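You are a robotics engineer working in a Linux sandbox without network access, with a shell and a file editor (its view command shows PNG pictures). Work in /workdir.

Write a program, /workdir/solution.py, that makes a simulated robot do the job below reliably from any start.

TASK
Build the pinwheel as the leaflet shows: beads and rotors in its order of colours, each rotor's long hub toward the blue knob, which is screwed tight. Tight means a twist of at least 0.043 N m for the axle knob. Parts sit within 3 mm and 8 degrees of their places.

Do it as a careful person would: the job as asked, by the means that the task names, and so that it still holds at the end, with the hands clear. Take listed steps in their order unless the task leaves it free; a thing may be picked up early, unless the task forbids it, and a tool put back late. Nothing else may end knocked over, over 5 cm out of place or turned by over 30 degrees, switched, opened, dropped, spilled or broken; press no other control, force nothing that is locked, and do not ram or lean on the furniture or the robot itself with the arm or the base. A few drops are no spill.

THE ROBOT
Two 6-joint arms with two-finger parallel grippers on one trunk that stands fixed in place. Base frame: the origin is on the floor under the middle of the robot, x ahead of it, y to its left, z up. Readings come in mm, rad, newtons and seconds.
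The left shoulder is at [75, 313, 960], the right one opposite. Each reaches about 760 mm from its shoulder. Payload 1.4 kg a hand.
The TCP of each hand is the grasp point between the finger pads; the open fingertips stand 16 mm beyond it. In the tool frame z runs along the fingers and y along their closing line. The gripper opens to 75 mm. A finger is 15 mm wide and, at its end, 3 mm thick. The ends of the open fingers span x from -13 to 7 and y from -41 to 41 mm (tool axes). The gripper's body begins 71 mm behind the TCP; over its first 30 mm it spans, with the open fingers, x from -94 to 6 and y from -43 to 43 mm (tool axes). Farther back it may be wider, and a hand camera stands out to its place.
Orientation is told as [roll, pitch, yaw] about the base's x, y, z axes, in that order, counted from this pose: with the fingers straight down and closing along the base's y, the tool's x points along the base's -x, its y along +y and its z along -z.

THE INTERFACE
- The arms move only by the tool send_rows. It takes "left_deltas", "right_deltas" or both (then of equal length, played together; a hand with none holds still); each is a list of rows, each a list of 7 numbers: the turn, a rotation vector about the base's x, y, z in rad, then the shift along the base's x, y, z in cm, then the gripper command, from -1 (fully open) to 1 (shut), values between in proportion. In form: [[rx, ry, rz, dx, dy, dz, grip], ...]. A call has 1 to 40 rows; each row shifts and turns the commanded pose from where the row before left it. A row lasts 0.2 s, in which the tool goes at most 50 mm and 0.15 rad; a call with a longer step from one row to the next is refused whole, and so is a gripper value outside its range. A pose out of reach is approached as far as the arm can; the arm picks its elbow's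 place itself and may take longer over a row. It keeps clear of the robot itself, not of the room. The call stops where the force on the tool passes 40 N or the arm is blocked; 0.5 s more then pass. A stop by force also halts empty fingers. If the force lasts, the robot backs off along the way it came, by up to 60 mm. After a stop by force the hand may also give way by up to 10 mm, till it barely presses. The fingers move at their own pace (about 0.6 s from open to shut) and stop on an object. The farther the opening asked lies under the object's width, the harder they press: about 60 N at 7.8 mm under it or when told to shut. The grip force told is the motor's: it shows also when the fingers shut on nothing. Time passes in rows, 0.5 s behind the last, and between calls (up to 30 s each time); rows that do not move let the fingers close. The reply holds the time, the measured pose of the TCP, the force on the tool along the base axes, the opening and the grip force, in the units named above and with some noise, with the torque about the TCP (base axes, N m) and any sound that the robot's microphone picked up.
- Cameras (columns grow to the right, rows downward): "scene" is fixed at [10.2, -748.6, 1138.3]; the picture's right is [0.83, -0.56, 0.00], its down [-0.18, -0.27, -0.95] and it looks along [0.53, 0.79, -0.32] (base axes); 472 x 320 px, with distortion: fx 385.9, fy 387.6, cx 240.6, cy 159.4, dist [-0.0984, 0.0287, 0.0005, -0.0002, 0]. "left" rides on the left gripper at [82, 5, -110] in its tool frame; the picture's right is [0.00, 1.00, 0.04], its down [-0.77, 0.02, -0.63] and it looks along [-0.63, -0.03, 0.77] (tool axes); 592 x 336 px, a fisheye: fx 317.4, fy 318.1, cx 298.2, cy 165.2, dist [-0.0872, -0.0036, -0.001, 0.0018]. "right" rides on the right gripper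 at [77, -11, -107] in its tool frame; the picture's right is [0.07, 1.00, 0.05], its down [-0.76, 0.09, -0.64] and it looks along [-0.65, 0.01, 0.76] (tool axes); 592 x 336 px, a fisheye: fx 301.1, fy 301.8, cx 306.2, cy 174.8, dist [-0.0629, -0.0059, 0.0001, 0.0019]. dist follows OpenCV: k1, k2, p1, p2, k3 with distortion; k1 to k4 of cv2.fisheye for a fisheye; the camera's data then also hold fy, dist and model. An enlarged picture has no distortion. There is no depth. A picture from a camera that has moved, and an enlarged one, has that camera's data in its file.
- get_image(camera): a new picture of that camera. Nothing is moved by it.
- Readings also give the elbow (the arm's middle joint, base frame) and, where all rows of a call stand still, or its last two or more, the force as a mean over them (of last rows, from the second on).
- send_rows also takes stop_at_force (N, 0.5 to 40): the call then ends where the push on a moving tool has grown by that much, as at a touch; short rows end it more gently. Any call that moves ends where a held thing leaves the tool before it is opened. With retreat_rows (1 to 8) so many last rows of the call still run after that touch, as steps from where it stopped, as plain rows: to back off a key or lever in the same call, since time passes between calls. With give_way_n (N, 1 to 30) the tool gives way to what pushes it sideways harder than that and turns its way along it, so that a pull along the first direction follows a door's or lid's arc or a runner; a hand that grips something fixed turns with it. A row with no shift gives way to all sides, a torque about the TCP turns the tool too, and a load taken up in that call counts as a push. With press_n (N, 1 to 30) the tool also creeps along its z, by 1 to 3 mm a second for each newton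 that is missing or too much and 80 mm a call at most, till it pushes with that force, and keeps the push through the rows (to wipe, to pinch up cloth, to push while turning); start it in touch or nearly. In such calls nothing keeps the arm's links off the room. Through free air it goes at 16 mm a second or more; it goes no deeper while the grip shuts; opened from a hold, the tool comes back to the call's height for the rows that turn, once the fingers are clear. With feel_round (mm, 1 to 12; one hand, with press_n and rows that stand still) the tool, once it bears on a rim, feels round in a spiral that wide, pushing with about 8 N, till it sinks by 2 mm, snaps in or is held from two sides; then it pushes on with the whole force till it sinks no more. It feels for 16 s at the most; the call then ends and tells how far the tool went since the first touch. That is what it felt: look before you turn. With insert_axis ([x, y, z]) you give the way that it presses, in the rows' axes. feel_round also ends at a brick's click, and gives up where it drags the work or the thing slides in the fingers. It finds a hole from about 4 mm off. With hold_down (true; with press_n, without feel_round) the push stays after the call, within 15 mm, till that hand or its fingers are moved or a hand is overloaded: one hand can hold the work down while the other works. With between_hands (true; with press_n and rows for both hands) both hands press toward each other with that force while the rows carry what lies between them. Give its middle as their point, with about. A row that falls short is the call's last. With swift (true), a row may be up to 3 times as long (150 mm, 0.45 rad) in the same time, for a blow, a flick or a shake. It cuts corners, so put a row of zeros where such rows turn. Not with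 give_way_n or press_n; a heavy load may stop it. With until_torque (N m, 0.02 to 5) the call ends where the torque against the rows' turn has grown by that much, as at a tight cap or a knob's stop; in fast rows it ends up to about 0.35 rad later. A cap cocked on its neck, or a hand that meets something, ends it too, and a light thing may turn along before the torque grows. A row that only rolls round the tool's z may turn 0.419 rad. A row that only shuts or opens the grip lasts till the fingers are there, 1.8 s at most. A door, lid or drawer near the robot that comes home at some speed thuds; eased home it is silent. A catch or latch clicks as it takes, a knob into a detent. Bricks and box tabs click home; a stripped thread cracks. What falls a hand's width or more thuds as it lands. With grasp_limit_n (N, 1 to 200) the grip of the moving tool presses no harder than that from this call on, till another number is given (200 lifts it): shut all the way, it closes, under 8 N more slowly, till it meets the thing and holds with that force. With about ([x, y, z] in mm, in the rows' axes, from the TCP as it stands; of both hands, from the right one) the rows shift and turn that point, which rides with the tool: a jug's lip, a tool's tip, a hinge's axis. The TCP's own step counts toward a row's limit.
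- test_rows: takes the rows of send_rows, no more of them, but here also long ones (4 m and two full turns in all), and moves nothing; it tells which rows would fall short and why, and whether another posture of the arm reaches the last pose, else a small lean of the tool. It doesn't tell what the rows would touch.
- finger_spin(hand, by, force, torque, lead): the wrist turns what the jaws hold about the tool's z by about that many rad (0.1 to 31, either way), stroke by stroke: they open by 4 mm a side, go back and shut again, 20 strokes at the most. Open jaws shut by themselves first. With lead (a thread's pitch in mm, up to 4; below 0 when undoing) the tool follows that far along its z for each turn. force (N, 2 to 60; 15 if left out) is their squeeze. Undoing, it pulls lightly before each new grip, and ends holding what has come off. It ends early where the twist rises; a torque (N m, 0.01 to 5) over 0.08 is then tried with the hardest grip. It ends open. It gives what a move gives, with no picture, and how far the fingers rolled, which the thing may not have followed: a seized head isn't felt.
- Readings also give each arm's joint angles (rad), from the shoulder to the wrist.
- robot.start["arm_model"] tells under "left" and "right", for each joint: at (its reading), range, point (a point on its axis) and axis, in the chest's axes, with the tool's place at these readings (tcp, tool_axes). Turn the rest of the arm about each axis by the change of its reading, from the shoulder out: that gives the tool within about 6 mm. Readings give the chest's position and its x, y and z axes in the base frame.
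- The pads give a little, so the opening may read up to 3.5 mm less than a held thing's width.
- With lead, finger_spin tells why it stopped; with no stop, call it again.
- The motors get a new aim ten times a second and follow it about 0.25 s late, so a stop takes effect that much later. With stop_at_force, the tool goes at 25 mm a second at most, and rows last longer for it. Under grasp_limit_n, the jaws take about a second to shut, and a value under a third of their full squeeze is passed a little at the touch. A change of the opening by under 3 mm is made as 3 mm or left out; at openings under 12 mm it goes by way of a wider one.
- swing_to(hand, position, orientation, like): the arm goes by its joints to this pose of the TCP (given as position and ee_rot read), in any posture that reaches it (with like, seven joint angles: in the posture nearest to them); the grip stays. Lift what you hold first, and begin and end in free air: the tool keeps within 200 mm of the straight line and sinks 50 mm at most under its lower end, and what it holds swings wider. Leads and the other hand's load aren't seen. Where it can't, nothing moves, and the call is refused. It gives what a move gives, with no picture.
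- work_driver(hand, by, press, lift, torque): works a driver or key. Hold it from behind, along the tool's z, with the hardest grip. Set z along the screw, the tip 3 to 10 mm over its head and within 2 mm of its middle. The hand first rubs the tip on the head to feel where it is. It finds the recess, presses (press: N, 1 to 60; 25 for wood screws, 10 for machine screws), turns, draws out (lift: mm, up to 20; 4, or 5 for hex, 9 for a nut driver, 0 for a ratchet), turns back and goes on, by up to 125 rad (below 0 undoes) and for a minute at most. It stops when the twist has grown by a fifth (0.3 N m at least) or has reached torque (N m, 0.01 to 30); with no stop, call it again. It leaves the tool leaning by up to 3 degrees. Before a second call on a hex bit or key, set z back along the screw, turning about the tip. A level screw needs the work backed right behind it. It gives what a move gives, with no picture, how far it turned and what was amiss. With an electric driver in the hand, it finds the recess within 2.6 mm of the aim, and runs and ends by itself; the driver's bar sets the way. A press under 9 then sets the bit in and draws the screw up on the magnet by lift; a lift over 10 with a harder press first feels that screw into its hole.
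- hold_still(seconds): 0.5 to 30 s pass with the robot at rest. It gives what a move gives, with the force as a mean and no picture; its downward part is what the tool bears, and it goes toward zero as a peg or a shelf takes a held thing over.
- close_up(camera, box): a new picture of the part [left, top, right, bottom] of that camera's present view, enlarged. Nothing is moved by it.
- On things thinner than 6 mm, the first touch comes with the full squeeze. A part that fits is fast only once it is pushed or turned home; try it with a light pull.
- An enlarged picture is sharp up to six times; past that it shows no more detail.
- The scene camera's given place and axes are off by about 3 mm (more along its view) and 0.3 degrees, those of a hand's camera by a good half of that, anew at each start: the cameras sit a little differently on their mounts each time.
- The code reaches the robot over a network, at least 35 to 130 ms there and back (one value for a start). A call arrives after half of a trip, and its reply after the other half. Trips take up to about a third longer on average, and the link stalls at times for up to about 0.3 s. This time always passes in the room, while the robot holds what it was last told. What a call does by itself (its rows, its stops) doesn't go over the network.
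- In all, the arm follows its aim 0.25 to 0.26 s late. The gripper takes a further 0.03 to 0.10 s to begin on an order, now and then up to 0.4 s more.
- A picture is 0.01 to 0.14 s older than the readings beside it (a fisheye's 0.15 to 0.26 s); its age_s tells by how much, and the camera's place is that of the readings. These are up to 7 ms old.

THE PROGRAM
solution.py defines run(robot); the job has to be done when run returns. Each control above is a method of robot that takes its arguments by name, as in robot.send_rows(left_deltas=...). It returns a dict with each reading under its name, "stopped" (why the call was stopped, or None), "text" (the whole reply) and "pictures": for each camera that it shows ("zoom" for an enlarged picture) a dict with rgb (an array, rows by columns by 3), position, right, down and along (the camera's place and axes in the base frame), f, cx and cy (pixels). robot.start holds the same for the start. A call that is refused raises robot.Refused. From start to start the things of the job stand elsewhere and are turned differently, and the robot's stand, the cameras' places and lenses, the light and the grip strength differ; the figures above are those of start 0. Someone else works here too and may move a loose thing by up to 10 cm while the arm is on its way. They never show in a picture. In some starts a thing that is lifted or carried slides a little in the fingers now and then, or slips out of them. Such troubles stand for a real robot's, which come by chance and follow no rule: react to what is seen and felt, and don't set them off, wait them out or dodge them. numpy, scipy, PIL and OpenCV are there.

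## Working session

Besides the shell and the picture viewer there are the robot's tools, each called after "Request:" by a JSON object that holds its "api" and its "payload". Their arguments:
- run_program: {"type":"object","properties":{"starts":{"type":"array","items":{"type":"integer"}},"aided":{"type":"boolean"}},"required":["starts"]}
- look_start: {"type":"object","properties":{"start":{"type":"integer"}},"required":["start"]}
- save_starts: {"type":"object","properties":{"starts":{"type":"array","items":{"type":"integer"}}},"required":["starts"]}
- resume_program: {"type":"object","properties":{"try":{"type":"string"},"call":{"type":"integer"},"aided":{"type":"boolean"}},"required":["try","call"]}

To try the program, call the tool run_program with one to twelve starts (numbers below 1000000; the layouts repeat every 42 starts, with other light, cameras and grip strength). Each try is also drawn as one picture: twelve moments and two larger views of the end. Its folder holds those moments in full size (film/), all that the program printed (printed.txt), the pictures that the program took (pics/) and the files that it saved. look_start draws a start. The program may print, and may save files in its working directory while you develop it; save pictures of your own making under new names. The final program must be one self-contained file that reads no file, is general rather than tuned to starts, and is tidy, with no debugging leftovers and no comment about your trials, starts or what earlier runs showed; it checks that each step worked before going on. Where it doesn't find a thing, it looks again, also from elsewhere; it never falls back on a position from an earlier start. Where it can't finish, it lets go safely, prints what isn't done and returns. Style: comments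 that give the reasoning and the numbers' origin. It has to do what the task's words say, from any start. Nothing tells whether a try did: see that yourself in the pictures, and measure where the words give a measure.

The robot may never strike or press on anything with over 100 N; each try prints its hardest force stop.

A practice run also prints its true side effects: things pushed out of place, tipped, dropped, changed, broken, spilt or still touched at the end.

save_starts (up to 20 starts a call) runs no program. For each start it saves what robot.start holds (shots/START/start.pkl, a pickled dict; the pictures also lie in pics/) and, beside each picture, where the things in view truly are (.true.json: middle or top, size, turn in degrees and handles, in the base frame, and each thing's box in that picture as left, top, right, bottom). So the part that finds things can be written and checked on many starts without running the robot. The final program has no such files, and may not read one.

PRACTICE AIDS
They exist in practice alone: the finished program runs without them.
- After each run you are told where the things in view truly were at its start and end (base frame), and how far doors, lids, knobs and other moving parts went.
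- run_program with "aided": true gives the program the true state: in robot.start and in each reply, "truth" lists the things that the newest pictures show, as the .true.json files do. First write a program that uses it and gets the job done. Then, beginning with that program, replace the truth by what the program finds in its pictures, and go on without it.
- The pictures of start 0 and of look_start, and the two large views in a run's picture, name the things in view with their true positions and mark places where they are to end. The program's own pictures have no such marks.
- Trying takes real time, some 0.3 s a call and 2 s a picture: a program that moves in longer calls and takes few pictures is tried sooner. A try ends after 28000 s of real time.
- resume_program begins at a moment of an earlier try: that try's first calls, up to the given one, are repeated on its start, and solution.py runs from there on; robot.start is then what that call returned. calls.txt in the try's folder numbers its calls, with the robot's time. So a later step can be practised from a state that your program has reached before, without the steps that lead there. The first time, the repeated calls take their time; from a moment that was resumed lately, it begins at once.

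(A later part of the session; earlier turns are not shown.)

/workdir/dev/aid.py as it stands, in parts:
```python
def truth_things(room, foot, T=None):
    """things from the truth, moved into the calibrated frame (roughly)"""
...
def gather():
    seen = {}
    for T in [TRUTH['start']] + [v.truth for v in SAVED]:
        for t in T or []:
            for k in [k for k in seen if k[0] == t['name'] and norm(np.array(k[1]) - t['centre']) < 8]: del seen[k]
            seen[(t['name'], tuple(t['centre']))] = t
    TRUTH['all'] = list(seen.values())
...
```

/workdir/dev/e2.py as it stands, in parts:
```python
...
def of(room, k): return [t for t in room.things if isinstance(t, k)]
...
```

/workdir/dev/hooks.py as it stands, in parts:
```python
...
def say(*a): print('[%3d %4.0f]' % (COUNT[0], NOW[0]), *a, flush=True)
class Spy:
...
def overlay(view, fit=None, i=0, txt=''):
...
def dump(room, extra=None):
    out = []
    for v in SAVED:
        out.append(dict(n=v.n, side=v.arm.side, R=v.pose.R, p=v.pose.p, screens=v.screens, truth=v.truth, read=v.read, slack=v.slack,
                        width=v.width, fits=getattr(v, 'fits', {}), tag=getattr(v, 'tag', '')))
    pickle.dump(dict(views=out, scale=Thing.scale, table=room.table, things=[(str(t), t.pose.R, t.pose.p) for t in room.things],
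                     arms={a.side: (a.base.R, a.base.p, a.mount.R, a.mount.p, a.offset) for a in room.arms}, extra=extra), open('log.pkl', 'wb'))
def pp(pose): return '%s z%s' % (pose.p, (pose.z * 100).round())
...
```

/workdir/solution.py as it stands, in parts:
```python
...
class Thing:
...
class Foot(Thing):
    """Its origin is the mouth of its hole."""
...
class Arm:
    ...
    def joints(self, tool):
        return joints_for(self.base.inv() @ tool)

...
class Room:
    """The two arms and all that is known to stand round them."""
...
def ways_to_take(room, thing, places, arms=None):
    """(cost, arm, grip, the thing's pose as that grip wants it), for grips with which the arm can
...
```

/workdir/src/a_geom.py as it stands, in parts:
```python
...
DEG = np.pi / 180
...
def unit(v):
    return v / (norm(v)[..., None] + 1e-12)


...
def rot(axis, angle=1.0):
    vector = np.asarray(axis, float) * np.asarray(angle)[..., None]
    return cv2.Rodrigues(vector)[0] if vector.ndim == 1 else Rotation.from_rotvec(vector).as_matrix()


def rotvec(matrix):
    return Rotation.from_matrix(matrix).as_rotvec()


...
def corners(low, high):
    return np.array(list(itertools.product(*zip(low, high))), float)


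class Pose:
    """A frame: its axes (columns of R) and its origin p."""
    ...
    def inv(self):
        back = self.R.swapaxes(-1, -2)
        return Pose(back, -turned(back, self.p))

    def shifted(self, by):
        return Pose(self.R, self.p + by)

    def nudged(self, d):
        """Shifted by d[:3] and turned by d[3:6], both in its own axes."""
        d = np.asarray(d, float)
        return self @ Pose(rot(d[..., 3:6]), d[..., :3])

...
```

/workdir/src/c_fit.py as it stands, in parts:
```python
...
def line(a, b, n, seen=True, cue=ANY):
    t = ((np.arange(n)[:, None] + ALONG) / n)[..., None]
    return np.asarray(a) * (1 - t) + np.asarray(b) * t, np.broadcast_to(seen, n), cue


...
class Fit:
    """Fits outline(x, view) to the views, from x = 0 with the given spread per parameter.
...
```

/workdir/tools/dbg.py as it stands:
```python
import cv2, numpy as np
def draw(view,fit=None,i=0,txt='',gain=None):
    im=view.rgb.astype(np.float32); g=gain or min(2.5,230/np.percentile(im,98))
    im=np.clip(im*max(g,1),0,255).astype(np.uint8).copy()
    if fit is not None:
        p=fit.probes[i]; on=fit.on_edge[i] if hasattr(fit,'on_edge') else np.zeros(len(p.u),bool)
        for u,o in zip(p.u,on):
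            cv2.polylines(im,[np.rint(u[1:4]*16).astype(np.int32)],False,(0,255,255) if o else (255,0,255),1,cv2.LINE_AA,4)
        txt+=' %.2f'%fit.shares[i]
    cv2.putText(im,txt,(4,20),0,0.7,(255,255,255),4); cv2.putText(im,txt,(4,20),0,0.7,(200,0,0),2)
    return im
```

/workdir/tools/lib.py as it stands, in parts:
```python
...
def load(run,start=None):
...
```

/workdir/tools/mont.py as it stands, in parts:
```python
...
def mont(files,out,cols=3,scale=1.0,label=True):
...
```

```bash
cd /workdir && cat src/g_calibrate.py; cat dev/hooks.py dev/aid.py dev/e2.py tools/lib.py tools/build.py tools/mont.py
```

```text
# ---------------------------------------------------------------- calibration
# The hands are read some degrees and up to 30 mm off, and the fits leave half a millimetre.
# So both cameras first look at the foot from many postures. That gives each arm's errors, the
# foot's place and the kit's scale, all in one frame in which the table is level.

class Calibration:
    # What is expected beforehand. Per arm: shift and turn of its base, the same of its camera's
    # mount, zero errors of five joints. Then the foot's place, its turn and the kit's scale.
    ARM = [10, 8, 3, 0.015, 0.015, 0.02, 1.5, 1.5, 2, 0.004, 0.004, 0.004, 0.03, 0.03, 0.05, 0.05, 0.05]
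    PRIOR = np.array(ARM + ARM + [50, 50, 30, 0.2, 0.03])

    def __init__(self, room, foot):
        self.room, self.foot, self.first = room, foot, foot.pose
        self.x, self.doubt = np.zeros(len(self.PRIOR)), np.eye(len(self.PRIOR))
        self.sights = []    # each a view and the foot's pose in its camera's frame, at scale 1

    def adopt(self, x):
        x = x * self.PRIOR
        self.room.left.set_errors(x[:17])
        self.room.right.set_errors(x[17:34])
        self.foot.pose = self.first.stepped(np.r_[x[34:37], 0, 0, x[37]])
        Thing.scale = 1 + x[38]
        self.room.table = self.foot.pose.p[2] - Foot.height * Thing.scale

    def expected(self, views):
        arm = views[0].arm
        camera = arm.tool(arm.true(np.array([v.read for v in views]), np.array([v.slack for v in views]))) @ arm.mount
        seen = camera.inv() @ self.foot.pose
        return Pose(seen.R, seen.p / Thing.scale)

    def misfit(self, x):
        self.adopt(x)
        misses = []
        for arm in self.room.arms:
            mine = [s for s in self.sights if s[0].arm is arm]
            if mine:
                seen = Pose([s[1].R for s in mine], [s[1].p for s in mine])
                misses.append(self.expected([s[0] for s in mine]).step_to(seen) / [0.5, 0.5, 0.6, 0.003, 0.003, 0.002])
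        return np.vstack(misses)

    def add(self, view, pose):
        seen = view.pose.inv() @ squared_with(pose, self.foot.pose)
        self.sights.append((view, Pose(seen.R, seen.p / Thing.scale)))
        result = least_squares(lambda x: np.r_[self.misfit(x).ravel(), x], self.x, loss="soft_l1", f_scale=2, max_nfev=12)
        self.x, self.doubt = result.x, np.linalg.inv(result.jac.T @ result.jac)
        self.adopt(self.x)

    def sight(self, arm):
        """Looks for the foot as widely as the doubt that is left calls for."""
        guesses = []
        for x in [*RANDOM.multivariate_normal(self.x, self.doubt, 20), self.x]:
            self.adopt(x)
            guesses.append((arm.pose @ arm.mount).inv() @ self.foot.pose)
        spread = np.std([Pose().step_to(guesses[-1].inv() @ g) for g in guesses], 0) + [1, 1, 1, 0.005, 0.005, 0.005]
        view = self.room.picture(arm, self.foot.points(), [self.foot], 8 + 2.5 * spread[:3].max())
        guess = self.foot.pose
        if spread[:3].max() > 6:
            guess = Pose(guess.R, [*foot_places(view, guess.p[2]), guess.p][0])
        fit = fit_foot(view, [guess], np.minimum(spread, [6, 6, 12, 0.06, 0.06, 0.06]))
        if fit:
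            self.add(view, fit.pose)

    def tour(self, arm, count, stride, margin):
        """Sights from postures as unlike those so far as the room allows."""
        n = 5000
        ways = direction(RANDOM.uniform(-np.pi, np.pi, n), np.arcsin(RANDOM.uniform(0.45, 1, n)))
        q, _ = self.room.viewpoints(arm, self.foot.points(), ways, RANDOM.uniform(200, 400, n), [self.foot])
        q = q[norm(q - arm.q) < max(stride, np.percentile(norm(q - arm.q), 3))]
        q = q[self.room.gauge(arm)(q) > margin]
        visited = [arm.true(view.read, view.slack) for view, _ in self.sights if view.arm is arm]
        stops = []
        for _ in range(min(count, len(q))):
            stops.append(q[norm(q[:, None] - np.array(visited + stops)).min(1).argmax()])
        while stops:
            if self.room.go_to_first(arm, [stops.pop(int(norm(stops - arm.q).argmin()))], margin) is not None:
                self.sight(arm)


def squared_with(pose, other):
    """The pose of a square thing, turned by whole quarters to agree best with the other."""
    return max((pose @ Pose(rot(Z, k * np.pi / 2)) for k in range(4)), key=lambda p: p.x @ other.x)


def foot_places(view, height):
    """Patches of the foot's size that are redder and darker, but not yellower, than what is round them."""
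    flat = Map(view, height - Foot.wood / 2, 4)
    brown = flat.colour @ (-0.2, 1, -0.5)
    return flat.peaks(flat.mean(brown, 0, 50) - flat.mean(brown, 75, 100), 0.08, 70) + Foot.wood / 2 * Z


def fit_foot(view, guesses, spread):
    fit = max((Foot(guess).fit([view], spread) for guess in guesses), key=lambda f: f.score)
    fit = Foot(fit.pose).fit([view], [2, 2, 4, 0.02, 0.02, 0.02])
    # A true fit lays over 80 % of the outline on edges, a false one under 60 %.
    return fit if fit.share > 0.72 and fit.count > 40 else None


def find_foot(room, arm):
    """A view and the foot's pose in it. Nothing is known of the table yet, so the arm stays high."""
    inward = -np.sign(arm.stand.p[1])
    for yaw, pitch in ((35, 1.5), (25, 1.3), (50, 1.5), (10, 1.5), (45, 1.2), (65, 1.3), (-10, 1.3)):
        room.go(arm, np.array([inward * yaw * DEG, 0.1, 1.4, pitch, 0, 0]))
        # Any likely height will do to lay out the picture; the fit finds the distance from the size.
        for place in foot_places(room.picture(arm), arm.stand.p[2] - 150)[:3]:
            view = room.picture(arm, place + drum(95, -30, 0))
            fit = fit_foot(view, [Pose(rot(Z, turn * DEG), place) for turn in range(0, 90, 15)], [8, 8, 20, 0.07, 0.07, 0.1])
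            if fit:
                return view, fit.pose
    raise Trouble("the foot wasn't found")


def calibrate(room):
    first = [find_foot(room, arm) for arm in room.arms]
    seen = first[0][1]
    foot = Foot(Pose(rot(Z, heading(seen.x)), seen.p))
    room.things.append(foot)
    calibration = Calibration(room, foot)
    for view, pose in first:
        calibration.add(view, pose)
    # Until they are surveyed: low things anywhere on the table, and the leaflet behind the foot.
    behind = [(x, y, z) for y in (-600, 600) for x, z in ((10, 0), (120, 250), (900, 0), (900, 250))]
    room.unknown = [hull(corners((150, -2000, 0), (2000, 2000, room.table + 50))), hull(foot.pose.p + behind)]
    room.go(room.right, REST)
    for arm in room.arms:
        calibration.tour(arm, 3, 1.3, 45)
        calibration.tour(arm, 9, 9.0, 30)
        room.go(arm, REST)
        if sum(view.arm is arm for view, _ in calibration.sights) < 8:
            raise Trouble(f"the {arm.side} camera doesn't see the foot well enough to calibrate its arm")
    return calibration
# ================= dev hooks (not in the final program)
import pickle, time, traceback
np.set_printoptions(precision=1, suppress=True, linewidth=220)
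T0 = time.time(); COUNT = [0]; NOW = [0.0]; VERB = [False]; SAVED = []; TRUTH = {}; DRAW = [True]
def say(*a): print('[%3d %4.0f]' % (COUNT[0], NOW[0]), *a, flush=True)
class Spy:
    def __init__(s, r): s.r = r; s.start = r.start; s.Refused = r.Refused; s.note(r.start)
    def note(s, r):
        NOW[0] = r.get('time_s', NOW[0]); s.last = r
        if 'truth' in r: TRUTH['now'] = r['truth']; TRUTH.setdefault('start', r['truth'])
    def __getattr__(s, n):
        def f(**k):
            r = getattr(s.r, n)(**k); COUNT[0] += 1; s.note(r)
            if r.get('stopped'): say('STOPPED', r['stopped'])
            for l in r['text'].split('\n'):
                if 'sound' in l or 'heard' in l: say('SOUND', l)
            return r
        return f
def overlay(view, fit=None, i=0, txt=''):
    im = view.rgb.astype(np.float32); im = np.clip(im * np.clip(230 / np.percentile(im, 98), 1, 2.5), 0, 255).astype(np.uint8).copy()
    for fit in (fit if isinstance(fit, list) else [fit] if fit else []):
        p = fit.probes[i]; on = fit.on_edge[i] if hasattr(fit, 'on_edge') else np.zeros(len(p.u), bool)
        for u, o in zip(p.u, on):
            cv2.polylines(im, [np.rint(u[1:4] * 16).astype(np.int32)], False, (0, 255, 255) if o else (255, 0, 255), 1, cv2.LINE_AA, 4)
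        txt += ' %.2f' % fit.shares[i]
    cv2.putText(im, txt, (4, 22), 0, 0.75, (255, 255, 255), 5); cv2.putText(im, txt, (4, 22), 0, 0.75, (200, 0, 0), 2)
    return im
def show(name, im): cv2.imwrite(name + '.jpg', im[..., ::-1], [cv2.IMWRITE_JPEG_QUALITY, 90])
_picture = Arm.picture
def picture(self, *a, **k):
    v = _picture(self, *a, **k); v.n = COUNT[0]; v.truth = TRUTH.get('now'); v.width = self.width; SAVED.append(v); return v
Arm.picture = picture
_fit = Thing.fit
def fit_(self, views, spread, pose=None):
    f = _fit(self, views, spread, pose)
    if DRAW[0]:
        for i, v in enumerate(views):
            show('f%04d_%s' % (v.n, type(self).__name__), overlay(v, f, i, '%d %s' % (v.n, self)))
            v.__dict__.setdefault('fits', {})[str(self)] = (f.pose.R, f.pose.p, f.share)
    return f
Thing.fit = fit_
def dump(room, extra=None):
    out = []
    for v in SAVED:
        out.append(dict(n=v.n, side=v.arm.side, R=v.pose.R, p=v.pose.p, screens=v.screens, truth=v.truth, read=v.read, slack=v.slack,
                        width=v.width, fits=getattr(v, 'fits', {}), tag=getattr(v, 'tag', '')))
    pickle.dump(dict(views=out, scale=Thing.scale, table=room.table, things=[(str(t), t.pose.R, t.pose.p) for t in room.things],
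                     arms={a.side: (a.base.R, a.base.p, a.mount.R, a.mount.p, a.offset) for a in room.arms}, extra=extra), open('log.pkl', 'wb'))
def pp(pose): return '%s z%s' % (pose.p, (pose.z * 100).round())
def dd(a, b): d = a.step_to(b); return '%s %s' % (d[:3], d[3:] / DEG)
def truth_things(room, foot, T=None):
    """things from the truth, moved into the calibrated frame (roughly)"""
    T = T or TRUTH['all']; f = [t for t in T if t['name'] == 'pinwheel foot'][0]
    F = Pose(rot(Z, f['yaw'] * DEG), [*f['centre'][:2], f['foot_top_z'][1]])
    M = foot.pose @ squared_with(F, foot.pose).inv(); out = []
    for t in T:
        P = M @ Pose(rot(Z, t['yaw'] * DEG), [*t['centre'][:2], t['foot_top_z'][0]]); n = t['name']; o = None
        if n == 'large bead': o = Bead(P)
        if n == 'axle spacer': o = Spacer(P)
        if n == 'axle knob': o = Knob(P)
        if n == 'pinwheel rotor':
            s = t['size'][0]; o = Rotor(P, 'green' if s < 90 else 'white' if s < 120 else 'orange'); o.span = s / 2
        if n == 'square stick':
            P = M @ Pose(rot(Z, t['yaw'] * DEG) @ rot(X, t['tilt'] * DEG), t['centre']); o = Stick(P.shifted(-P.z * Stick.height * Thing.scale / 2))
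        if n == 'axle block':
            P = P @ Pose(rot(Z, -np.pi / 2)); o = Block(P.shifted(-P.x * 51.3 * Thing.scale))
        if 'tray' in n or 'leaflet' in n: o = Box(P); o.size = t['size']; o.name = n
        if o: out.append(o)
    return out
class Box(Thing):
    def bodies(self):
        a, b, h = self.size
        if 'tray' in self.name:
            return [corners((-a/2, -b/2, 0), (a/2, b/2, 5)) / self.scale] + [corners((a/2 - 7, -a/2, 0), (a/2, a/2, h)) @ rot(Z, k * np.pi / 2) / self.scale for k in range(4)]
        return [corners((-a/2, -b/2, 0), (a/2, b/2, h)) / self.scale]
def gather():
    seen = {}
    for T in [TRUTH['start']] + [v.truth for v in SAVED]:
        for t in T or []:
            for k in [k for k in seen if k[0] == t['name'] and norm(np.array(k[1]) - t['centre']) < 8]: del seen[k]
            seen[(t['name'], tuple(t['centre']))] = t
    TRUTH['all'] = list(seen.values())
_add = Calibration.add
def add(self, view, pose):
    before = dd(self.foot.pose, squared_with(pose, self.foot.pose)); _add(self, view, pose)
    if VERB[0]: say('cal', view.arm.side, (view.read / DEG).round(), before)
Calibration.add = add
def cal_report(c):
    m = c.misfit(c.x); x = c.x * c.PRIOR
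    say('cal n', len(m), 'rms', m.std(0).round(2), 'max %.1f' % np.abs(m).max(), 'scale %.4f' % Thing.scale, 'foot', c.foot.pose.p)
    if VERB[0]: say('L', x[:3], x[3:6] * 1e3, x[6:9], x[9:17] * 1e3); say('R', x[17:20], x[20:23] * 1e3, x[23:26], x[26:34] * 1e3)
def setup(robot):
    robot = Spy(robot); room = Room(robot); DRAW[0] = False
    c = calibrate(room); cal_report(c); DRAW[0] = True
    for arm, s in ((room.left, 1), (room.right, -1)): room.picture(arm)
    gather(); room.things += truth_things(room, c.foot)
    for t in room.things:
        if isinstance(t, Box) and 'leaflet' in t.name:
            t.bodies = lambda: [np.array([(x, y, z) for x in (-210, 210) for y, z in ((-97, 0), (97, 0), (30, 265), (45, 265))]) / Thing.scale]
    room.unknown = [hull(corners((150, -2000, 0), (2000, 2000, room.table + 30)))]
    return robot, room, c.foot
def of(room, k): return [t for t in room.things if isinstance(t, k)]
def observe(room, arm, target, points, views, spread=(1.5, 1.5, 1.5, .02, .02, .02)):
    other = room.other(arm); thing = arm.held
    v = room.picture(other, points, [thing, target]); base = v.screens
    v.screens = base + thing.solids()
    f = target.fit([v], [1.5, 1.5, 1.5, .004, .004, .004]); v.pose = target.pose @ f.pose.inv() @ v.pose
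    v.screens = base + target.solids(); views.append(v)
    g = thing.fit(views, np.array(spread) * [1, 1, 1, 1, 1, thing.square])
    show('o%04d' % v.n, overlay(v, [f, g], -1, '%d' % v.n))
    say('  obs tgt', dd(target.pose, f.pose), round(f.share, 2), 'held', dd(thing.pose, g.pose), np.round(g.shares, 2) * 100)
    return g
def run(robot):
    room = None
    try:
        robot, room, foot = setup(robot); stick = of(room, Stick)[0]
        mouth = foot.pose; places = [mouth.shifted(25 * Z), mouth.shifted(-22 * Z)]
        ways = ways_to_take(room, stick, places); say([(round(w[0], 1), w[1].side, w[2].p, w[2].z) for w in ways[:3]])
        _, arm, grip, pose = ways[0]; other = room.other(arm)
        pick(room, arm, stick, grip, pose); g0 = arm.grasp; check_grasp(room, arm); say('picked', arm.width, dd(g0, arm.grasp))
        cost = strain(room, arm, stick, arm.grasp.inv()[None], spins(stick), places)[0]; say(cost); goal = mouth @ spins(stick)[cost.argmin()]
        T = lambda h: goal.shifted(h * goal.z) @ arm.grasp.inv()
        room.go(arm, arm.joints(T(25))); arm.slide(T(7)); arm.settle(T(7), arm.grasp.p); say('over', (arm.q / DEG).round(), dd(goal, stick.pose))
        g0 = arm.grasp; check_grasp(room, arm); say('grasp', dd(g0, arm.grasp))
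        pts = mouth(corners((-10, -10, 0.5), (10, 10, 35))); views = []; back = heading(other.stand.p - mouth.p)
        for az in (-45, 45):
            room.look_from(other, pts, direction(back + az * DEG, 30 * DEG), 0.2, 190, [stick, foot])
            g = observe(room, arm, foot, mouth(corners((-45, -45, 0), (45, 45, 50))), views)
        arm.grasp = arm.pose.inv() @ g.pose
        arm.settle(T(3), arm.grasp.p, 0.6); say('settled', dd(goal, stick.pose))
        def rep(tag):
            say(tag, dd(goal, stick.pose), 'F', arm.force, 'defl', (arm.aim - arm.read) * 1000)
            g = observe(room, arm, foot, mouth(corners((-45, -45, 0), (45, 45, 50))), [])
        rep('at')
        arm.nudge(arm.grasp.p, goal.p - 7 * Z, free=False); rep('down')
        if stick.pose.p[2] > goal.p[2] - 3:
            t = np.arange(1, 41); path = goal.p - 7 * Z + direction(t * 0.8) * (3 * np.minimum(t / 36, (40 - t) / 4))[:, None]
            arm.follow(arm.joints(T(0).shifted(path - goal.p)), 0.04, False); rep('wiggled')
        if stick.pose.p[2] < goal.p[2] - 2:
            for F in (2, 4, 6, 9, 12, 15, 18):
                arm.lean(T(stick.pose.p[2] - goal.p[2]), arm.pose.inv()(goal.p), -F * Z); say('lean', F, dd(goal, stick.pose), 'F', arm.force)
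            for F in (8, 0, -3, 0):
                arm.lean(T(stick.pose.p[2] - goal.p[2]), arm.pose.inv()(goal.p), -F * Z); say('lean', F, dd(goal, stick.pose), 'F', arm.force)
            let_go(arm)
    except Exception: traceback.print_exc()
    if room: dump(room)
import sys,glob,pickle,time,os,json
sys.path.insert(0,'/workdir/tools')
for _f in sorted(glob.glob('/workdir/src/*.py')): exec(compile(open(_f).read(),_f,'exec'))
from mont import mont
from dbg import draw
np.set_printoptions(precision=2,suppress=True,linewidth=200)
class Fake:
    def __init__(s,n): s.start=pickle.load(open(f'/workdir/shots/{n}/start.pkl','rb'))
from PIL import Image
def load(run,start=None):
    d=f'/workdir/runs/{run}'; L=pickle.load(open(d+'/log.pkl','rb')); V=[]
    R=Fake(0); R.start=L['start'] if 'start' in L else Fake(int(run.split('start')[1])).start
    room=Room(R); Thing.scale=L['scale']; room.table=L['table']
    for a in room.arms:
        x=L['arms'][a.side]; a.base=Pose(*x[:2]); a.mount=Pose(*x[2:4]); a.offset=x[4]
    F=sorted([f for f in glob.glob(d+'/pics/*.png') if '/000_' not in f],key=lambda f:int(os.path.basename(f).split('_')[0]))
    if len(F)!=len(L['views']): print('pictures',len(F),'views',len(L['views']))
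    for e,f in zip(L['views'],F[-len(L['views']):]):
        f=[f]
        j=json.load(open(f[0][:-3]+'json')); j['rgb']=np.array(Image.open(f[0]).convert('RGB')); v=View(j)
        v.__dict__.update(e); v.pose=Pose(e['R'],e['p']); v.arm=getattr(room,e['side']); V.append(v)
    return room,V,L
"""build.py [dev files...]: solution.py = src/*.py + dev files"""
import sys,glob
s=''.join(open(f).read() for f in sorted(glob.glob('/workdir/src/*.py')))
for d in sys.argv[1:]: s+='\n\n'+open(f'/workdir/dev/{d}.py').read()
compile(s,'solution.py','exec'); open('/workdir/solution.py','w').write(s); print(s.count('\n'),'lines')
import sys
from PIL import Image, ImageDraw
def mont(files,out,cols=3,scale=1.0,label=True):
    ims=[Image.open(f).convert('RGB') if isinstance(f,str) else Image.fromarray(f) for f in files]
    ims=[i.resize((int(i.width*scale),int(i.height*scale)),Image.LANCZOS) for i in ims]
    w=max(i.width for i in ims);h=max(i.height for i in ims)
    rows=(len(ims)+cols-1)//cols
    M=Image.new('RGB',(w*min(cols,len(ims)),h*rows))
    for k,i in enumerate(ims):
        if label and isinstance(files[k],str):
            ImageDraw.Draw(i).text((2,2),files[k].split('/')[-1],fill=(255,0,255))
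        M.paste(i,((k%cols)*w,(k//cols)*h))
    M.save(out)
if __name__=='__main__':
    mont(sys.argv[4:],sys.argv[1],int(sys.argv[2]),float(sys.argv[3]))
```

View /workdir/start0/pics/000_scene.png

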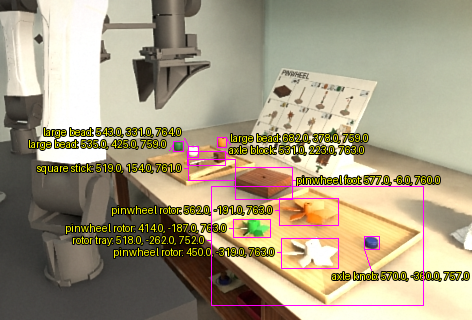

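```bash
cd /workdir && python3 - <<'E'
import re
s=open('src/a_geom.py').read()
s=s.replace('''    return cv2.Rodrigues(vector)[0] if vector.ndim == 1 else Rotation.from_rotvec(vector).as_matrix()


def rotvec(matrix):
    return Rotation.from_matrix(matrix).as_rotvec()
''','''    if vector.ndim == 1:
        return cv2.Rodrigues(vector)[0]
    return Rotation.from_rotvec(vector.reshape(-1, 3)).as_matrix().reshape(vector.shape + (3,))


def rotvec(matrix):
    return Rotation.from_matrix(matrix.reshape(-1, 3, 3)).as_rotvec().reshape(matrix.shape[:-1])
''')
open('src/a_geom.py','w').write(s)
s=open('dev/hooks.py').read()
s+='''
import io, base64, zlib
class _P(pickle.Pickler):
    def persistent_id(s, o):
        if isinstance(o, type) and globals().get(o.__name__) is o and o.__module__ == Pose.__module__: return o.__name__
        if isinstance(o, Spy): return 'robot'
        if isinstance(o, np.ndarray) and o.size > 100000: return 'big'
def checkpoint(name, state):
    b = io.BytesIO(); _P(b).dump((state, Thing.scale, COUNT[0], TRUTH)); open('cp_%s.bin' % name, 'wb').write(zlib.compress(b.getvalue())); say('CHECKPOINT', name)
def restore(robot, blob):
    class U(pickle.Unpickler):
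        def persistent_load(s, n): return robot if n == 'robot' else None if n == 'big' else globals()[n]
    state, Thing.scale, COUNT[0], t = U(io.BytesIO(zlib.decompress(blob))).load(); TRUTH.update(t); return state
BLOB = None
'''
open('dev/hooks.py','w').write(s)
open('tools/build.py','w').write('''"""build.py [dev files... | checkpoint.bin]: solution.py = src/*.py + dev files"""
import sys,glob,base64
s=''.join(open(f).read() for f in sorted(glob.glob('/workdir/src/*.py')))
for d in sys.argv[1:]:
    if d.endswith('.bin'): s+='\\nBLOB = base64.b64decode(%r)\\n'%base64.b64encode(open(d,'rb').read())
    elif '=' in d: s+='\\n'+d+'\\n'
    else: s+='\\n\\n'+open(f'/workdir/dev/{d}.py').read()
compile(s,'solution.py','exec'); open('/workdir/solution.py','w').write(s); print(s.count('\\n'),'lines')
''')
s=open('dev/aid.py').read()
s=s.replace('''        return [corners((-a/2, -b/2, 0), (a/2, b/2, h)) / self.scale]''','''        return [np.array([(x, y, z) for x in (-210, 210) for y, z in ((-97, 0), (97, 0), (30, 265), (45, 265))]) / self.scale]''')
open('dev/aid.py','w').write(s)
s=open('dev/e2.py').read()
s=s.replace('''    robot = Spy(robot); room = Room(robot); DRAW[0] = False
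''','''    robot = Spy(robot)
    if BLOB:
        room = restore(robot, BLOB); return robot, room, of(room, Foot)[0]
    room = Room(robot); DRAW[0] = False
''')
s=re.sub(r"    for t in room.things:\n        if isinstance\(t, Box\).*\n.*\n","",s)
s=s.replace("    return robot, room, c.foot","    checkpoint('cal', room)\n    return robot, room, c.foot")
open('dev/e2.py','w').write(s)
E
head -15 dev/e2.py; head -20 runs/012_start1/calls.txt; tail -5 runs/012_start1/calls.txt; cat runs/012_start1/printed.txt | head
cat > /tmp/t1.py <<'E'
exec(open('/workdir/tools/lib.py').read())
os.chdir('/tmp')
exec(open('/workdir/dev/hooks.py').read()); exec(open('/workdir/dev/aid.py').read())
room,V,L=load('012_start1')
T=[t for t in L['things'] if 'foot' in t[0]][0]; foot=Foot(Pose(T[1],T[2]))
SAVED[:]=V; TRUTH['start']=V[0].truth; gather()
room.things=[foot]+truth_things(room,foot)
for t in room.things: print(t,pp(t.pose))
stick=[t for t in room.things if isinstance(t,Stick)][0]
t0=time.time()
mouth=foot.pose; places=[mouth.shifted(25*Z),mouth.shifted(-22*Z)]
ways=ways_to_take(room,stick,places); print(time.time()-t0,len(ways))
for w in ways[:8]: print(round(w[0],1),w[1].side,w[2].p,w[2].z, (w[1].joints(w[3]@w[2])/DEG).round())
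E
python3 /tmp/t1.py
```

```text
def setup(robot):
    robot = Spy(robot)
    if BLOB:
        room = restore(robot, BLOB); return robot, room, of(room, Foot)[0]
    room = Room(robot); DRAW[0] = False
    c = calibrate(room); cal_report(c); DRAW[0] = True
    for arm, s in ((room.left, 1), (room.right, -1)): room.picture(arm)
    gather(); room.things += truth_things(room, c.foot)
    room.unknown = [hull(corners((150, -2000, 0), (2000, 2000, room.table + 30)))]
    checkpoint('cal', room)
    return robot, room, c.foot
def of(room, k): return [t for t in room.things if isinstance(t, k)]
def observe(room, arm, target, points, views, spread=(1.5, 1.5, 1.5, .02, .02, .02)):
    other = room.other(arm); thing = arm.held
    v = room.picture(other, points, [thing, target]); base = v.screens
1 2.6 s send_rows
2 3.0 s get_image
3 3.6 s close_up
4 6.5 s send_rows
5 6.9 s get_image
6 7.5 s close_up
7 11.3 s send_rows
8 14.8 s send_rows
9 15.3 s close_up
10 19.9 s send_rows
11 20.4 s close_up
12 25.2 s send_rows
13 25.7 s close_up
14 29.7 s send_rows
15 30.2 s close_up
16 34.3 s send_rows
17 34.8 s close_up
18 38.5 s send_rows
19 39.0 s close_up
20 44.3 s send_rows
56 133.3 s send_rows
57 133.7 s close_up
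58 141.0 s send_rows
59 141.5 s get_image
60 141.9 s get_image
[ 58  141] cal n 26 rms [1.1 1.3 0.8 0.5 0.6 0.7] max 3.7 scale 1.0238 foot [404.5 -27.8 775.8]
Traceback (most recent call last):
  File "solution.py", line 1315, in run
    ways = ways_to_take(room, stick, places); say([(round(w[0], 1), w[1].side, w[2].p, w[2].z) for w in ways[:3]])
  File "solution.py", line 1142, in ways_to_take
    there = strain(room, arm, thing, grips, spins(thing), places).min(1)
            ~~~~~~^^^^^^^^^^^^^^^^^^^^^^^^^^^^^^^^^^^^^^^^^^^^^^^
  File "solution.py", line 1111, in strain
    q = np.array([arm.joints(place @ turns[None] @ grips[:, None]) for place in places])
                  ~~~~~~~~~~^^^^^^^^^^^^^^^^^^^^^^^^^^^^^^^^^^^^^^
brown foot [404.5 -27.8 775.8] z[  0.   0. 100.]
wooden box [705.5  58.9 744.8] z[  0.   0. 100.]
wooden stick [280.1 128.8 754.9] z[100.   6.   5.]
brown block [423.9 191.2 749.8] z[  0.   0. 100.]
orange rotor [ 522.9 -222.4  749.8] z[  0.   0. 100.]
wooden bead [397.  263.2 749.8] z[  0.   0. 100.]
white rotor [ 443.9 -389.3  749.8] z[  0.   0. 100.]
wooden bead [271.7 374.7 744.8] z[  0.   0. 100.]
green rotor [ 357.4 -262.3  749.8] z[  0.   0. 100.]
wooden bead [266.7 292.6 749.8] z[  0.   0. 100.]
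yellow spacer [199.9 194.8 744.8] z[  0.   0. 100.]
yellow spacer [340.5 225.5 749.8] z[  0.   0. 100.]
blue knob [ 511.4 -347.5  749.8] z[  0.   0. 100.]
wooden box [359.8 201.7 744.8] z[  0.   0. 100.]
wooden box [ 482.9 -304.8  744.8] z[  0.   0. 100.]
0.06249809265136719 23
1.8 left [ 11.8   0.  120.5] [-0.9 -0.  -0.3] [-22.  59.  72.  66.  -8. -23.]
1.8 left [ 11.7   0.  118.9] [-1.  -0.  -0.2] [-23.  53.  82.  57.  -5. -25.]
1.9 left [11.8  0.  90.5] [-0.9 -0.  -0.3] [-23.  53.  84.  60.  -8. -25.]
1.9 left [ 11.7   0.  153.9] [-1.  -0.  -0.2] [-21.  60.  68.  64.  -5. -23.]
1.9 left [11.7  0.  92. ] [-0.9 -0.  -0.4] [-22.  59.  75.  68. -10. -23.]
1.9 right [11.2  0.  94.2] [-0.8  0.  -0.6] [ 59.  58.  71.  28. -30.  49.]
2.0 left [ 11.3   0.  151.9] [-1.  -0.  -0.1] [-22.  53.  79.  53.  -2. -24.]
2.0 right [10.7  0.  95.5] [-0.8  0.  -0.7] [ 61.  56.  78.  19. -35.  49.]
```

```bash
cd /workdir && python3 tools/build.py hooks aid e2
```

```text
1360 lines
```

Request:
{"api": "run_program", "payload": {"starts": [1,3,6], "aided": true}}

```text
start 1: the program ran to its end; ended at 195 s after 85 calls; force stops 0; side effects: pinwheel stick is still touched; picture: runs/013_start1/film.png
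truly, at the start (base frame, mm): pinwheel foot middle [411.0, -30.0, 757.0], turned -44.0 degrees; square stick middle [382.0, 133.0, 757.0], turned 93.0 degrees; axle block middle [382.0, 176.0, 762.0], turned -76.0 degrees; pinwheel rotor middle [527.0, -226.0, 760.0], turned 8.0 degrees; large bead middle [407.0, 261.0, 761.0], turned -143.0 degrees; pinwheel rotor middle [446.0, -392.0, 760.0], turned -55.0 degrees; large bead middle [283.0, 374.0, 756.0], turned 47.0 degrees; pinwheel rotor middle [361.0, -264.0, 760.0], turned -94.0 degrees; large bead middle [277.0, 292.0, 761.0], turned 120.0 degrees; axle spacer middle [209.0, 195.0, 746.0], turned 92.0 degrees; axle spacer middle [350.0, 224.0, 751.0], turned 178.0 degrees; axle knob middle [514.0, -351.0, 754.0], turned -178.0 degrees; stick parts tray middle [369.0, 200.0, 752.0], turned -76.0 degrees; rotor tray middle [486.0, -308.0, 749.0], turned -79.0 degrees; pinwheel leaflet middle [713.0, 53.0, 874.0], turned -73.0 degrees
truly, at the end (base frame, mm): pinwheel foot middle [411.0, -30.0, 757.0], turned -44.0 degrees; square stick middle [408.0, -31.0, 867.0], turned 44.0 degrees; axle block middle [382.0, 176.0, 762.0], turned -76.0 degrees; pinwheel rotor middle [527.0, -226.0, 760.0], turned 8.0 degrees; large bead middle [407.0, 261.0, 761.0], turned -143.0 degrees; pinwheel rotor middle [446.0, -392.0, 760.0], turned -55.0 degrees; large bead middle [283.0, 374.0, 756.0], turned 47.0 degrees; pinwheel rotor middle [361.0, -264.0, 760.0], turned -94.0 degrees; large bead middle [277.0, 292.0, 761.0], turned 120.0 degrees; axle spacer middle [209.0, 195.0, 746.0], turned 92.0 degrees; axle spacer middle [350.0, 224.0, 751.0], turned 178.0 degrees; axle knob middle [514.0, -351.0, 754.0],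 turned -178.0 degrees; rotor tray middle [486.0, -308.0, 749.0], turned -79.0 degrees; stick parts tray middle [369.0, 200.0, 752.0], turned -76.0 degrees; pinwheel leaflet middle [713.0, 53.0, 874.0], turned -73.0 degrees
[ 58  142] cal n 26 rms [1.1 1.  0.7 0.6 0.6 0.5] max 2.5 scale 1.0209 foot [404.2 -27.8 775.9]
[ 60  142] CHECKPOINT cal
[ 60  142] [(np.float64(1.8), 'left', array([ 11.8,   0. , 120.5]), array([-0.9, -0. , -0.3])), (np.float64(1.8), 'left', array([ 11.7,   0. , 118.9]), array([-1. , -0. , -0.2])), (np.float64(1.8), 'left', array([11.8,  0. , 90.5]), array([-0.9, -0. , -0.3]))]
[ 68  154] picked 11.3 [-3.6 -0.2  3.2] [-0.  -1.1  0.1]
[ 68  154] [inf 0.3 inf inf]
[ 71  165] over [-45.  14. 139. -40.   0.  -2.] [-0.9 -0.4  7.1] [ 0.2  0.3 -0.4]
[ 72  165] grasp [-0.8  0.4  1.4] [-0.2 -0.9 -0.1]
[ 74  171]   obs tgt [0.2 0.  0.2] [ 0.1  0.  -0. ] 0.96 held [ 0.8  4.  -6.6] [1.3 2.2 2.4] [98.]
[ 76  178]   obs tgt [0.1 2.6 0.8] [-0.1 -0.1  0.4] 0.87 held [-0.2  4.1 -1.3] [1.2 1.3 2. ] [85. 44.]
[ 79  182] settled [-0.3 -0.2  2.6] [-0.2  0.1 -0.4]
[ 79  182] at [-0.3 -0.2  2.6] [-0.2  0.1 -0.4] F [ 2.2 -2.7 -2.1] defl [-1.8 -4.4  1.1 -4.9  2.5 -0.1]
[ 80  182]   obs tgt [0.2 2.6 0.9] [-0.1 -0.1  0.3] 0.85 held [-0.3 -1.6 -2.5] [ 0.   0.1 -1.5] [46.]
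[ 81  183] down [ 5.  -5.   0.5] [-0.6 -0.3 -0.3] F [-4.2  3.9  5.4] defl [-1.2 10.7 -2.9 21.1 -1.7  1.2]
[ 82  183]   obs tgt [0.3 2.6 0.9] [-0.  -0.1  0.3] 0.85 held [-7.4  6.1 -1.7] [-2.6  0.9 -0.8] [92.]
[ 84  195] wiggled [ 5.7 -6.4  2.5] [-1.5 -1.2 -0.3] F [ 0.8 -1.4 -1.4] defl [-4.4  1.3  4.9 20.   2.3  7.9]
[ 85  195]   obs tgt [0.2 2.7 0.9] [ 0.  -0.1  0.3] 0.82 held [-3.7  1.4  1.8] [0.2 1.6 0.4] [41.]

start 3: the program ran to its end; ended at 182 s after 80 calls; force stops 0; side effects: pinwheel stick is still touched; picture: runs/013_start3/film.png
truly, at the start (base frame, mm): pinwheel foot middle [527.0, -79.0, 762.0], turned -138.0 degrees; square stick middle [484.0, 90.0, 765.0], turned -75.0 degrees; axle block middle [452.0, 151.0, 768.0], turned -109.0 degrees; pinwheel rotor middle [591.0, -259.0, 764.0], turned -129.0 degrees; large bead middle [580.0, 345.0, 761.0], turned 14.0 degrees; pinwheel rotor middle [509.0, -399.0, 764.0], turned -56.0 degrees; large bead middle [445.0, 261.0, 766.0], turned 139.0 degrees; pinwheel rotor middle [451.0, -252.0, 764.0], turned 21.0 degrees; large bead middle [359.0, 352.0, 761.0], turned 72.0 degrees; axle spacer middle [336.0, 220.0, 756.0], turned -6.0 degrees; axle spacer middle [369.0, 117.0, 756.0], turned 68.0 degrees; axle knob middle [594.0, -391.0, 758.0], turned -38.0 degrees; stick parts tray middle [452.0, 178.0, 757.0], turned -70.0 degrees; rotor tray middle [555.0, -328.0, 754.0], turned -80.0 degrees
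truly, at the end (base frame, mm): pinwheel foot middle [527.0, -79.0, 762.0], turned -138.0 degrees; square stick middle [527.0, -78.0, 877.0], turned 39.0 degrees; axle block middle [452.0, 151.0, 768.0], turned -109.0 degrees; pinwheel rotor middle [591.0, -259.0, 764.0], turned -129.0 degrees; large bead middle [580.0, 345.0, 761.0], turned 14.0 degrees; pinwheel rotor middle [509.0, -399.0, 764.0], turned -56.0 degrees; large bead middle [445.0, 261.0, 766.0], turned 139.0 degrees; pinwheel rotor middle [451.0, -252.0, 764.0], turned 21.0 degrees; large bead middle [359.0, 352.0, 761.0], turned 72.0 degrees; axle spacer middle [336.0, 220.0, 756.0], turned -6.0 degrees; axle spacer middle [369.0, 117.0, 756.0], turned 68.0 degrees; axle knob middle [594.0, -391.0, 758.0], turned -38.0 degrees; stick parts tray middle [452.0, 178.0, 757.0], turned -70.0 degrees; rotor tray middle [555.0, -328.0, 754.0], turned -80.0 degrees; pinwheel leaflet middle [805.0, 35.0, 879.0], turned -70.0 degrees
[ 57  146] cal n 24 rms [0.7 0.7 0.6 0.3 0.3 0.6] max 2.3 scale 0.9800 foot [524.8 -77.2 777.2]
[ 59  146] CHECKPOINT cal
[ 59  146] [(np.float64(2.0), 'right', array([11.2,  0. , 94.2]), array([-0.8,  0. , -0.6])), (np.float64(2.1), 'right', array([10.7,  0. , 95.5]), array([-0.8,  0. , -0.7])), (np.float64(2.4), 'right', array([ 11.6,   0. , 122.5]), array([-0.9,  0. , -0.5]))]
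[ 69  161] picked 10.2 [-3.7  0.5  2.6] [ 3.  -0.6 -1.8]
[ 69  161] [inf 2.1 inf inf]
[ 77  177] over [ 45.  71.  43.  77. -53. -79.] [-0.8 -0.8  6.2] [ 0.5  0.3 -0.1]
[ 78  177] grasp [4.7 0.2 2. ] [-3.4  2.1  1.8]
[ 80  182]   obs tgt [ 0.1  0.5 -0.6] [ 0.   0.1 -0. ] 0.74 held [-1.1 -1.3 -1.4] [ 0.4 -0.3 -3.6] [97.]
Traceback (most recent call last):
  File "solution.py", line 1341, in run
    room.look_from(other, pts, direction(back + az * DEG, 30 * DEG), 0.2, 190, [stick, foot])
    ~~~~~~~~~~~~~~^^^^^^^^^^^^^^^^^^^^^^^^^^^^^^^^^^^^^^^^^^^^^^^^^^^^^^^^^^^^^^^^^^^^^^^^^^^
  File "solution.py", line 945, in look_from
    raise NoWay(f"no place from which the {arm.side} camera has a view")
<run_path>.NoWay: no place from which the left camera has a view

start 6: the program ran to its end; ended at 127 s after 49 calls; force stops 0; side effects: none; picture: runs/013_start6/film.png
truly, at the start (base frame, mm): pinwheel foot middle [553.0, -158.0, 747.0], turned -84.0 degrees; square stick middle [528.0, 5.0, 747.0], turned 97.0 degrees; axle block middle [505.0, 89.0, 751.0], turned -66.0 degrees; pinwheel rotor middle [515.0, -352.0, 749.0], turned 35.0 degrees; large bead middle [690.0, 176.0, 746.0], turned -150.0 degrees; pinwheel rotor middle [385.0, -504.0, 749.0], turned -55.0 degrees; large bead middle [552.0, 285.0, 746.0], turned -25.0 degrees; pinwheel rotor middle [373.0, -317.0, 749.0], turned 144.0 degrees; large bead middle [421.0, 297.0, 746.0], turned 3.0 degrees; axle spacer middle [503.0, 37.0, 741.0], turned 50.0 degrees; axle spacer middle [373.0, 98.0, 736.0], turned 180.0 degrees; axle knob middle [570.0, -444.0, 743.0], turned -75.0 degrees; stick parts tray middle [519.0, 107.0, 742.0], turned -93.0 degrees; rotor tray middle [464.0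, -415.0, 739.0], turned -92.0 degrees
truly, at the end (base frame, mm): pinwheel foot middle [553.0, -158.0, 747.0], turned -84.0 degrees; square stick middle [528.0, 5.0, 747.0], turned 97.0 degrees; axle block middle [505.0, 89.0, 751.0], turned -66.0 degrees; pinwheel rotor middle [515.0, -352.0, 749.0], turned 35.0 degrees; large bead middle [690.0, 176.0, 746.0], turned -150.0 degrees; pinwheel rotor middle [385.0, -504.0, 749.0], turned -55.0 degrees; large bead middle [552.0, 285.0, 746.0], turned -25.0 degrees; pinwheel rotor middle [373.0, -317.0, 749.0], turned 144.0 degrees; large bead middle [421.0, 297.0, 746.0], turned 3.0 degrees; axle spacer middle [503.0, 37.0, 741.0], turned 50.0 degrees; axle spacer middle [373.0, 98.0, 736.0], turned 180.0 degrees; axle knob middle [570.0, -444.0, 743.0], turned -75.0 degrees; rotor tray middle [464.0, -415.0, 739.0], turned -92.0 degrees; stick parts tray middle [519.0, 107.0, 742.0], turned -93.0 degrees
[ 47  126] cal n 21 rms [1.3 1.6 1.1 0.5 0.5 1.1] max 5.9 scale 0.9945 foot [ 550.7 -161.1  763.1]
[ 49  126] CHECKPOINT cal
[ 49  126] []
Traceback (most recent call last):
  File "solution.py", line 1333, in run
    _, arm, grip, pose = ways[0]; other = room.other(arm)
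                         ~~~~^^^
IndexError: list index out of range
```

```bash
cd /workdir && ls runs/013_start1 runs/013_start3; python3 tools/mont.py v/a.png 4 0.6 runs/013_start1/f*Stick.jpg runs/013_start1/o*.jpg
```

```text
runs/013_start1:
calls.txt
cp_cal.bin
f0062_Stick.jpg
f0068_Stick.jpg
f0072_Stick.jpg
f0074_Foot.jpg
f0074_Stick.jpg
f0076_Foot.jpg
f0076_Stick.jpg
f0080_Foot.jpg
f0080_Stick.jpg
f0082_Foot.jpg
f0082_Stick.jpg
f0085_Foot.jpg
f0085_Stick.jpg
film
film.png
log.pkl
o0074.jpg
o0076.jpg
o0080.jpg
o0082.jpg
o0085.jpg
pics
printed.txt
solution.py

runs/013_start3:
calls.txt
cp_cal.bin
f0061_Stick.jpg
f0069_Stick.jpg
f0078_Stick.jpg
f0080_Foot.jpg
f0080_Stick.jpg
film
film.png
log.pkl
o0080.jpg
pics
printed.txt
solution.py
```

View /workdir/v/a.png

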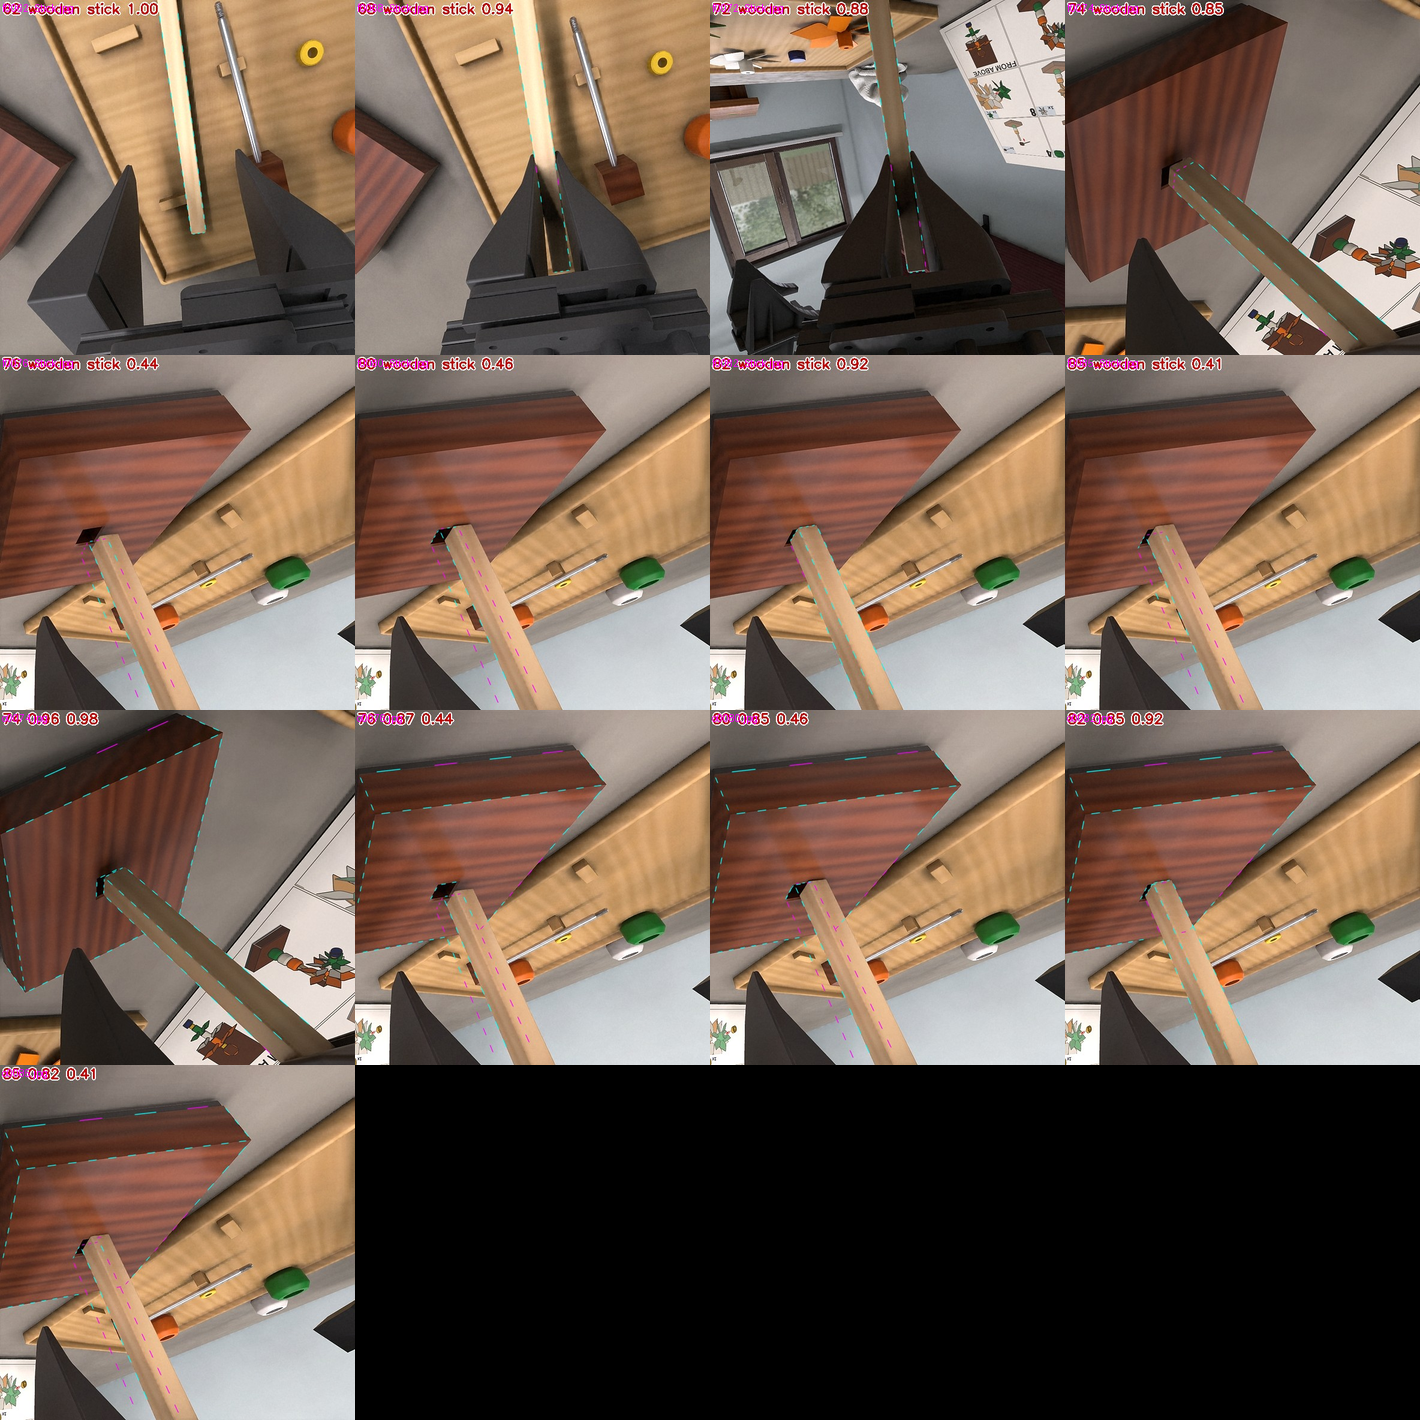

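```bash
cd /workdir && cat > /tmp/t2.py <<'E'
exec(open('/workdir/tools/lib.py').read())
os.chdir('/tmp')
exec(open('/workdir/dev/hooks.py').read())
room,V,L=load('013_start1'); W={v.n:v for v in V}
def rounded(pose, half, low, high, eye, b, across=3, up=20):
    edges=[]
    for k in range(4):
        side = pose @ Pose(rot(Z, k*np.pi/2)); e=side.inv()(eye); h=half-b
        for a,c,n,n2 in (((h,h,high-b),(h,-h,high-b),across,Z),((h,-h,low+b),(h,h,low+b),across,-Z),((h,h,low+b),(h,h,high-b),up,Y)):
            a,c=np.array(a),np.array(c); f1,f2=(e-a)[0]>b,(e-a)@n2>b
            out=unit(np.cross(c-a,e-a)); out*=np.sign(out@(X+n2))
            if f1 and f2: out=unit(X+n2)
            edges.append(line(side(a+b*out),side(c+b*out),n,f1 or f2))
    return edges
P=Pose(*W[82].fits['wooden stick'][:2]).shifted(5*Z)
ims=[]
f=Fit(lambda x,v: rounded(P.nudged(x),(5.8+x[6])*Thing.scale,0,183*Thing.scale,v.pose.p,0.7+x[7]),[4,4,4,.03,.03,.03,.2,.4],[W[74],W[76]])
print(f.x,f.spread,f.shares,P.nudged(f.x).p,P.nudged(f.x).z)
ims+=[overlay(W[74],f,0),overlay(W[76],f,1)]
for n in (62,68,72):
    P=Pose(*W[n].fits['wooden stick'][:2]); ims.append(overlay(W[n]))
ims.append(cv2.resize(W[76].rgb[260:380,110:230],None,fx=5,fy=5,interpolation=cv2.INTER_CUBIC))
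mont(ims,'/workdir/v/a.png',3,0.8)
E
python3 /tmp/t2.py
```

```text
[ 4.1  0.6  2.3 -0.  -0.   0.1 -0.1  0. ] [0.  0.  0.1 0.  0.  0.  0.1 0.3] [np.float64(1.0), np.float64(0.972972972972973)] [398.5 -24.1 781.8] [ 0. -0.  1.]
```

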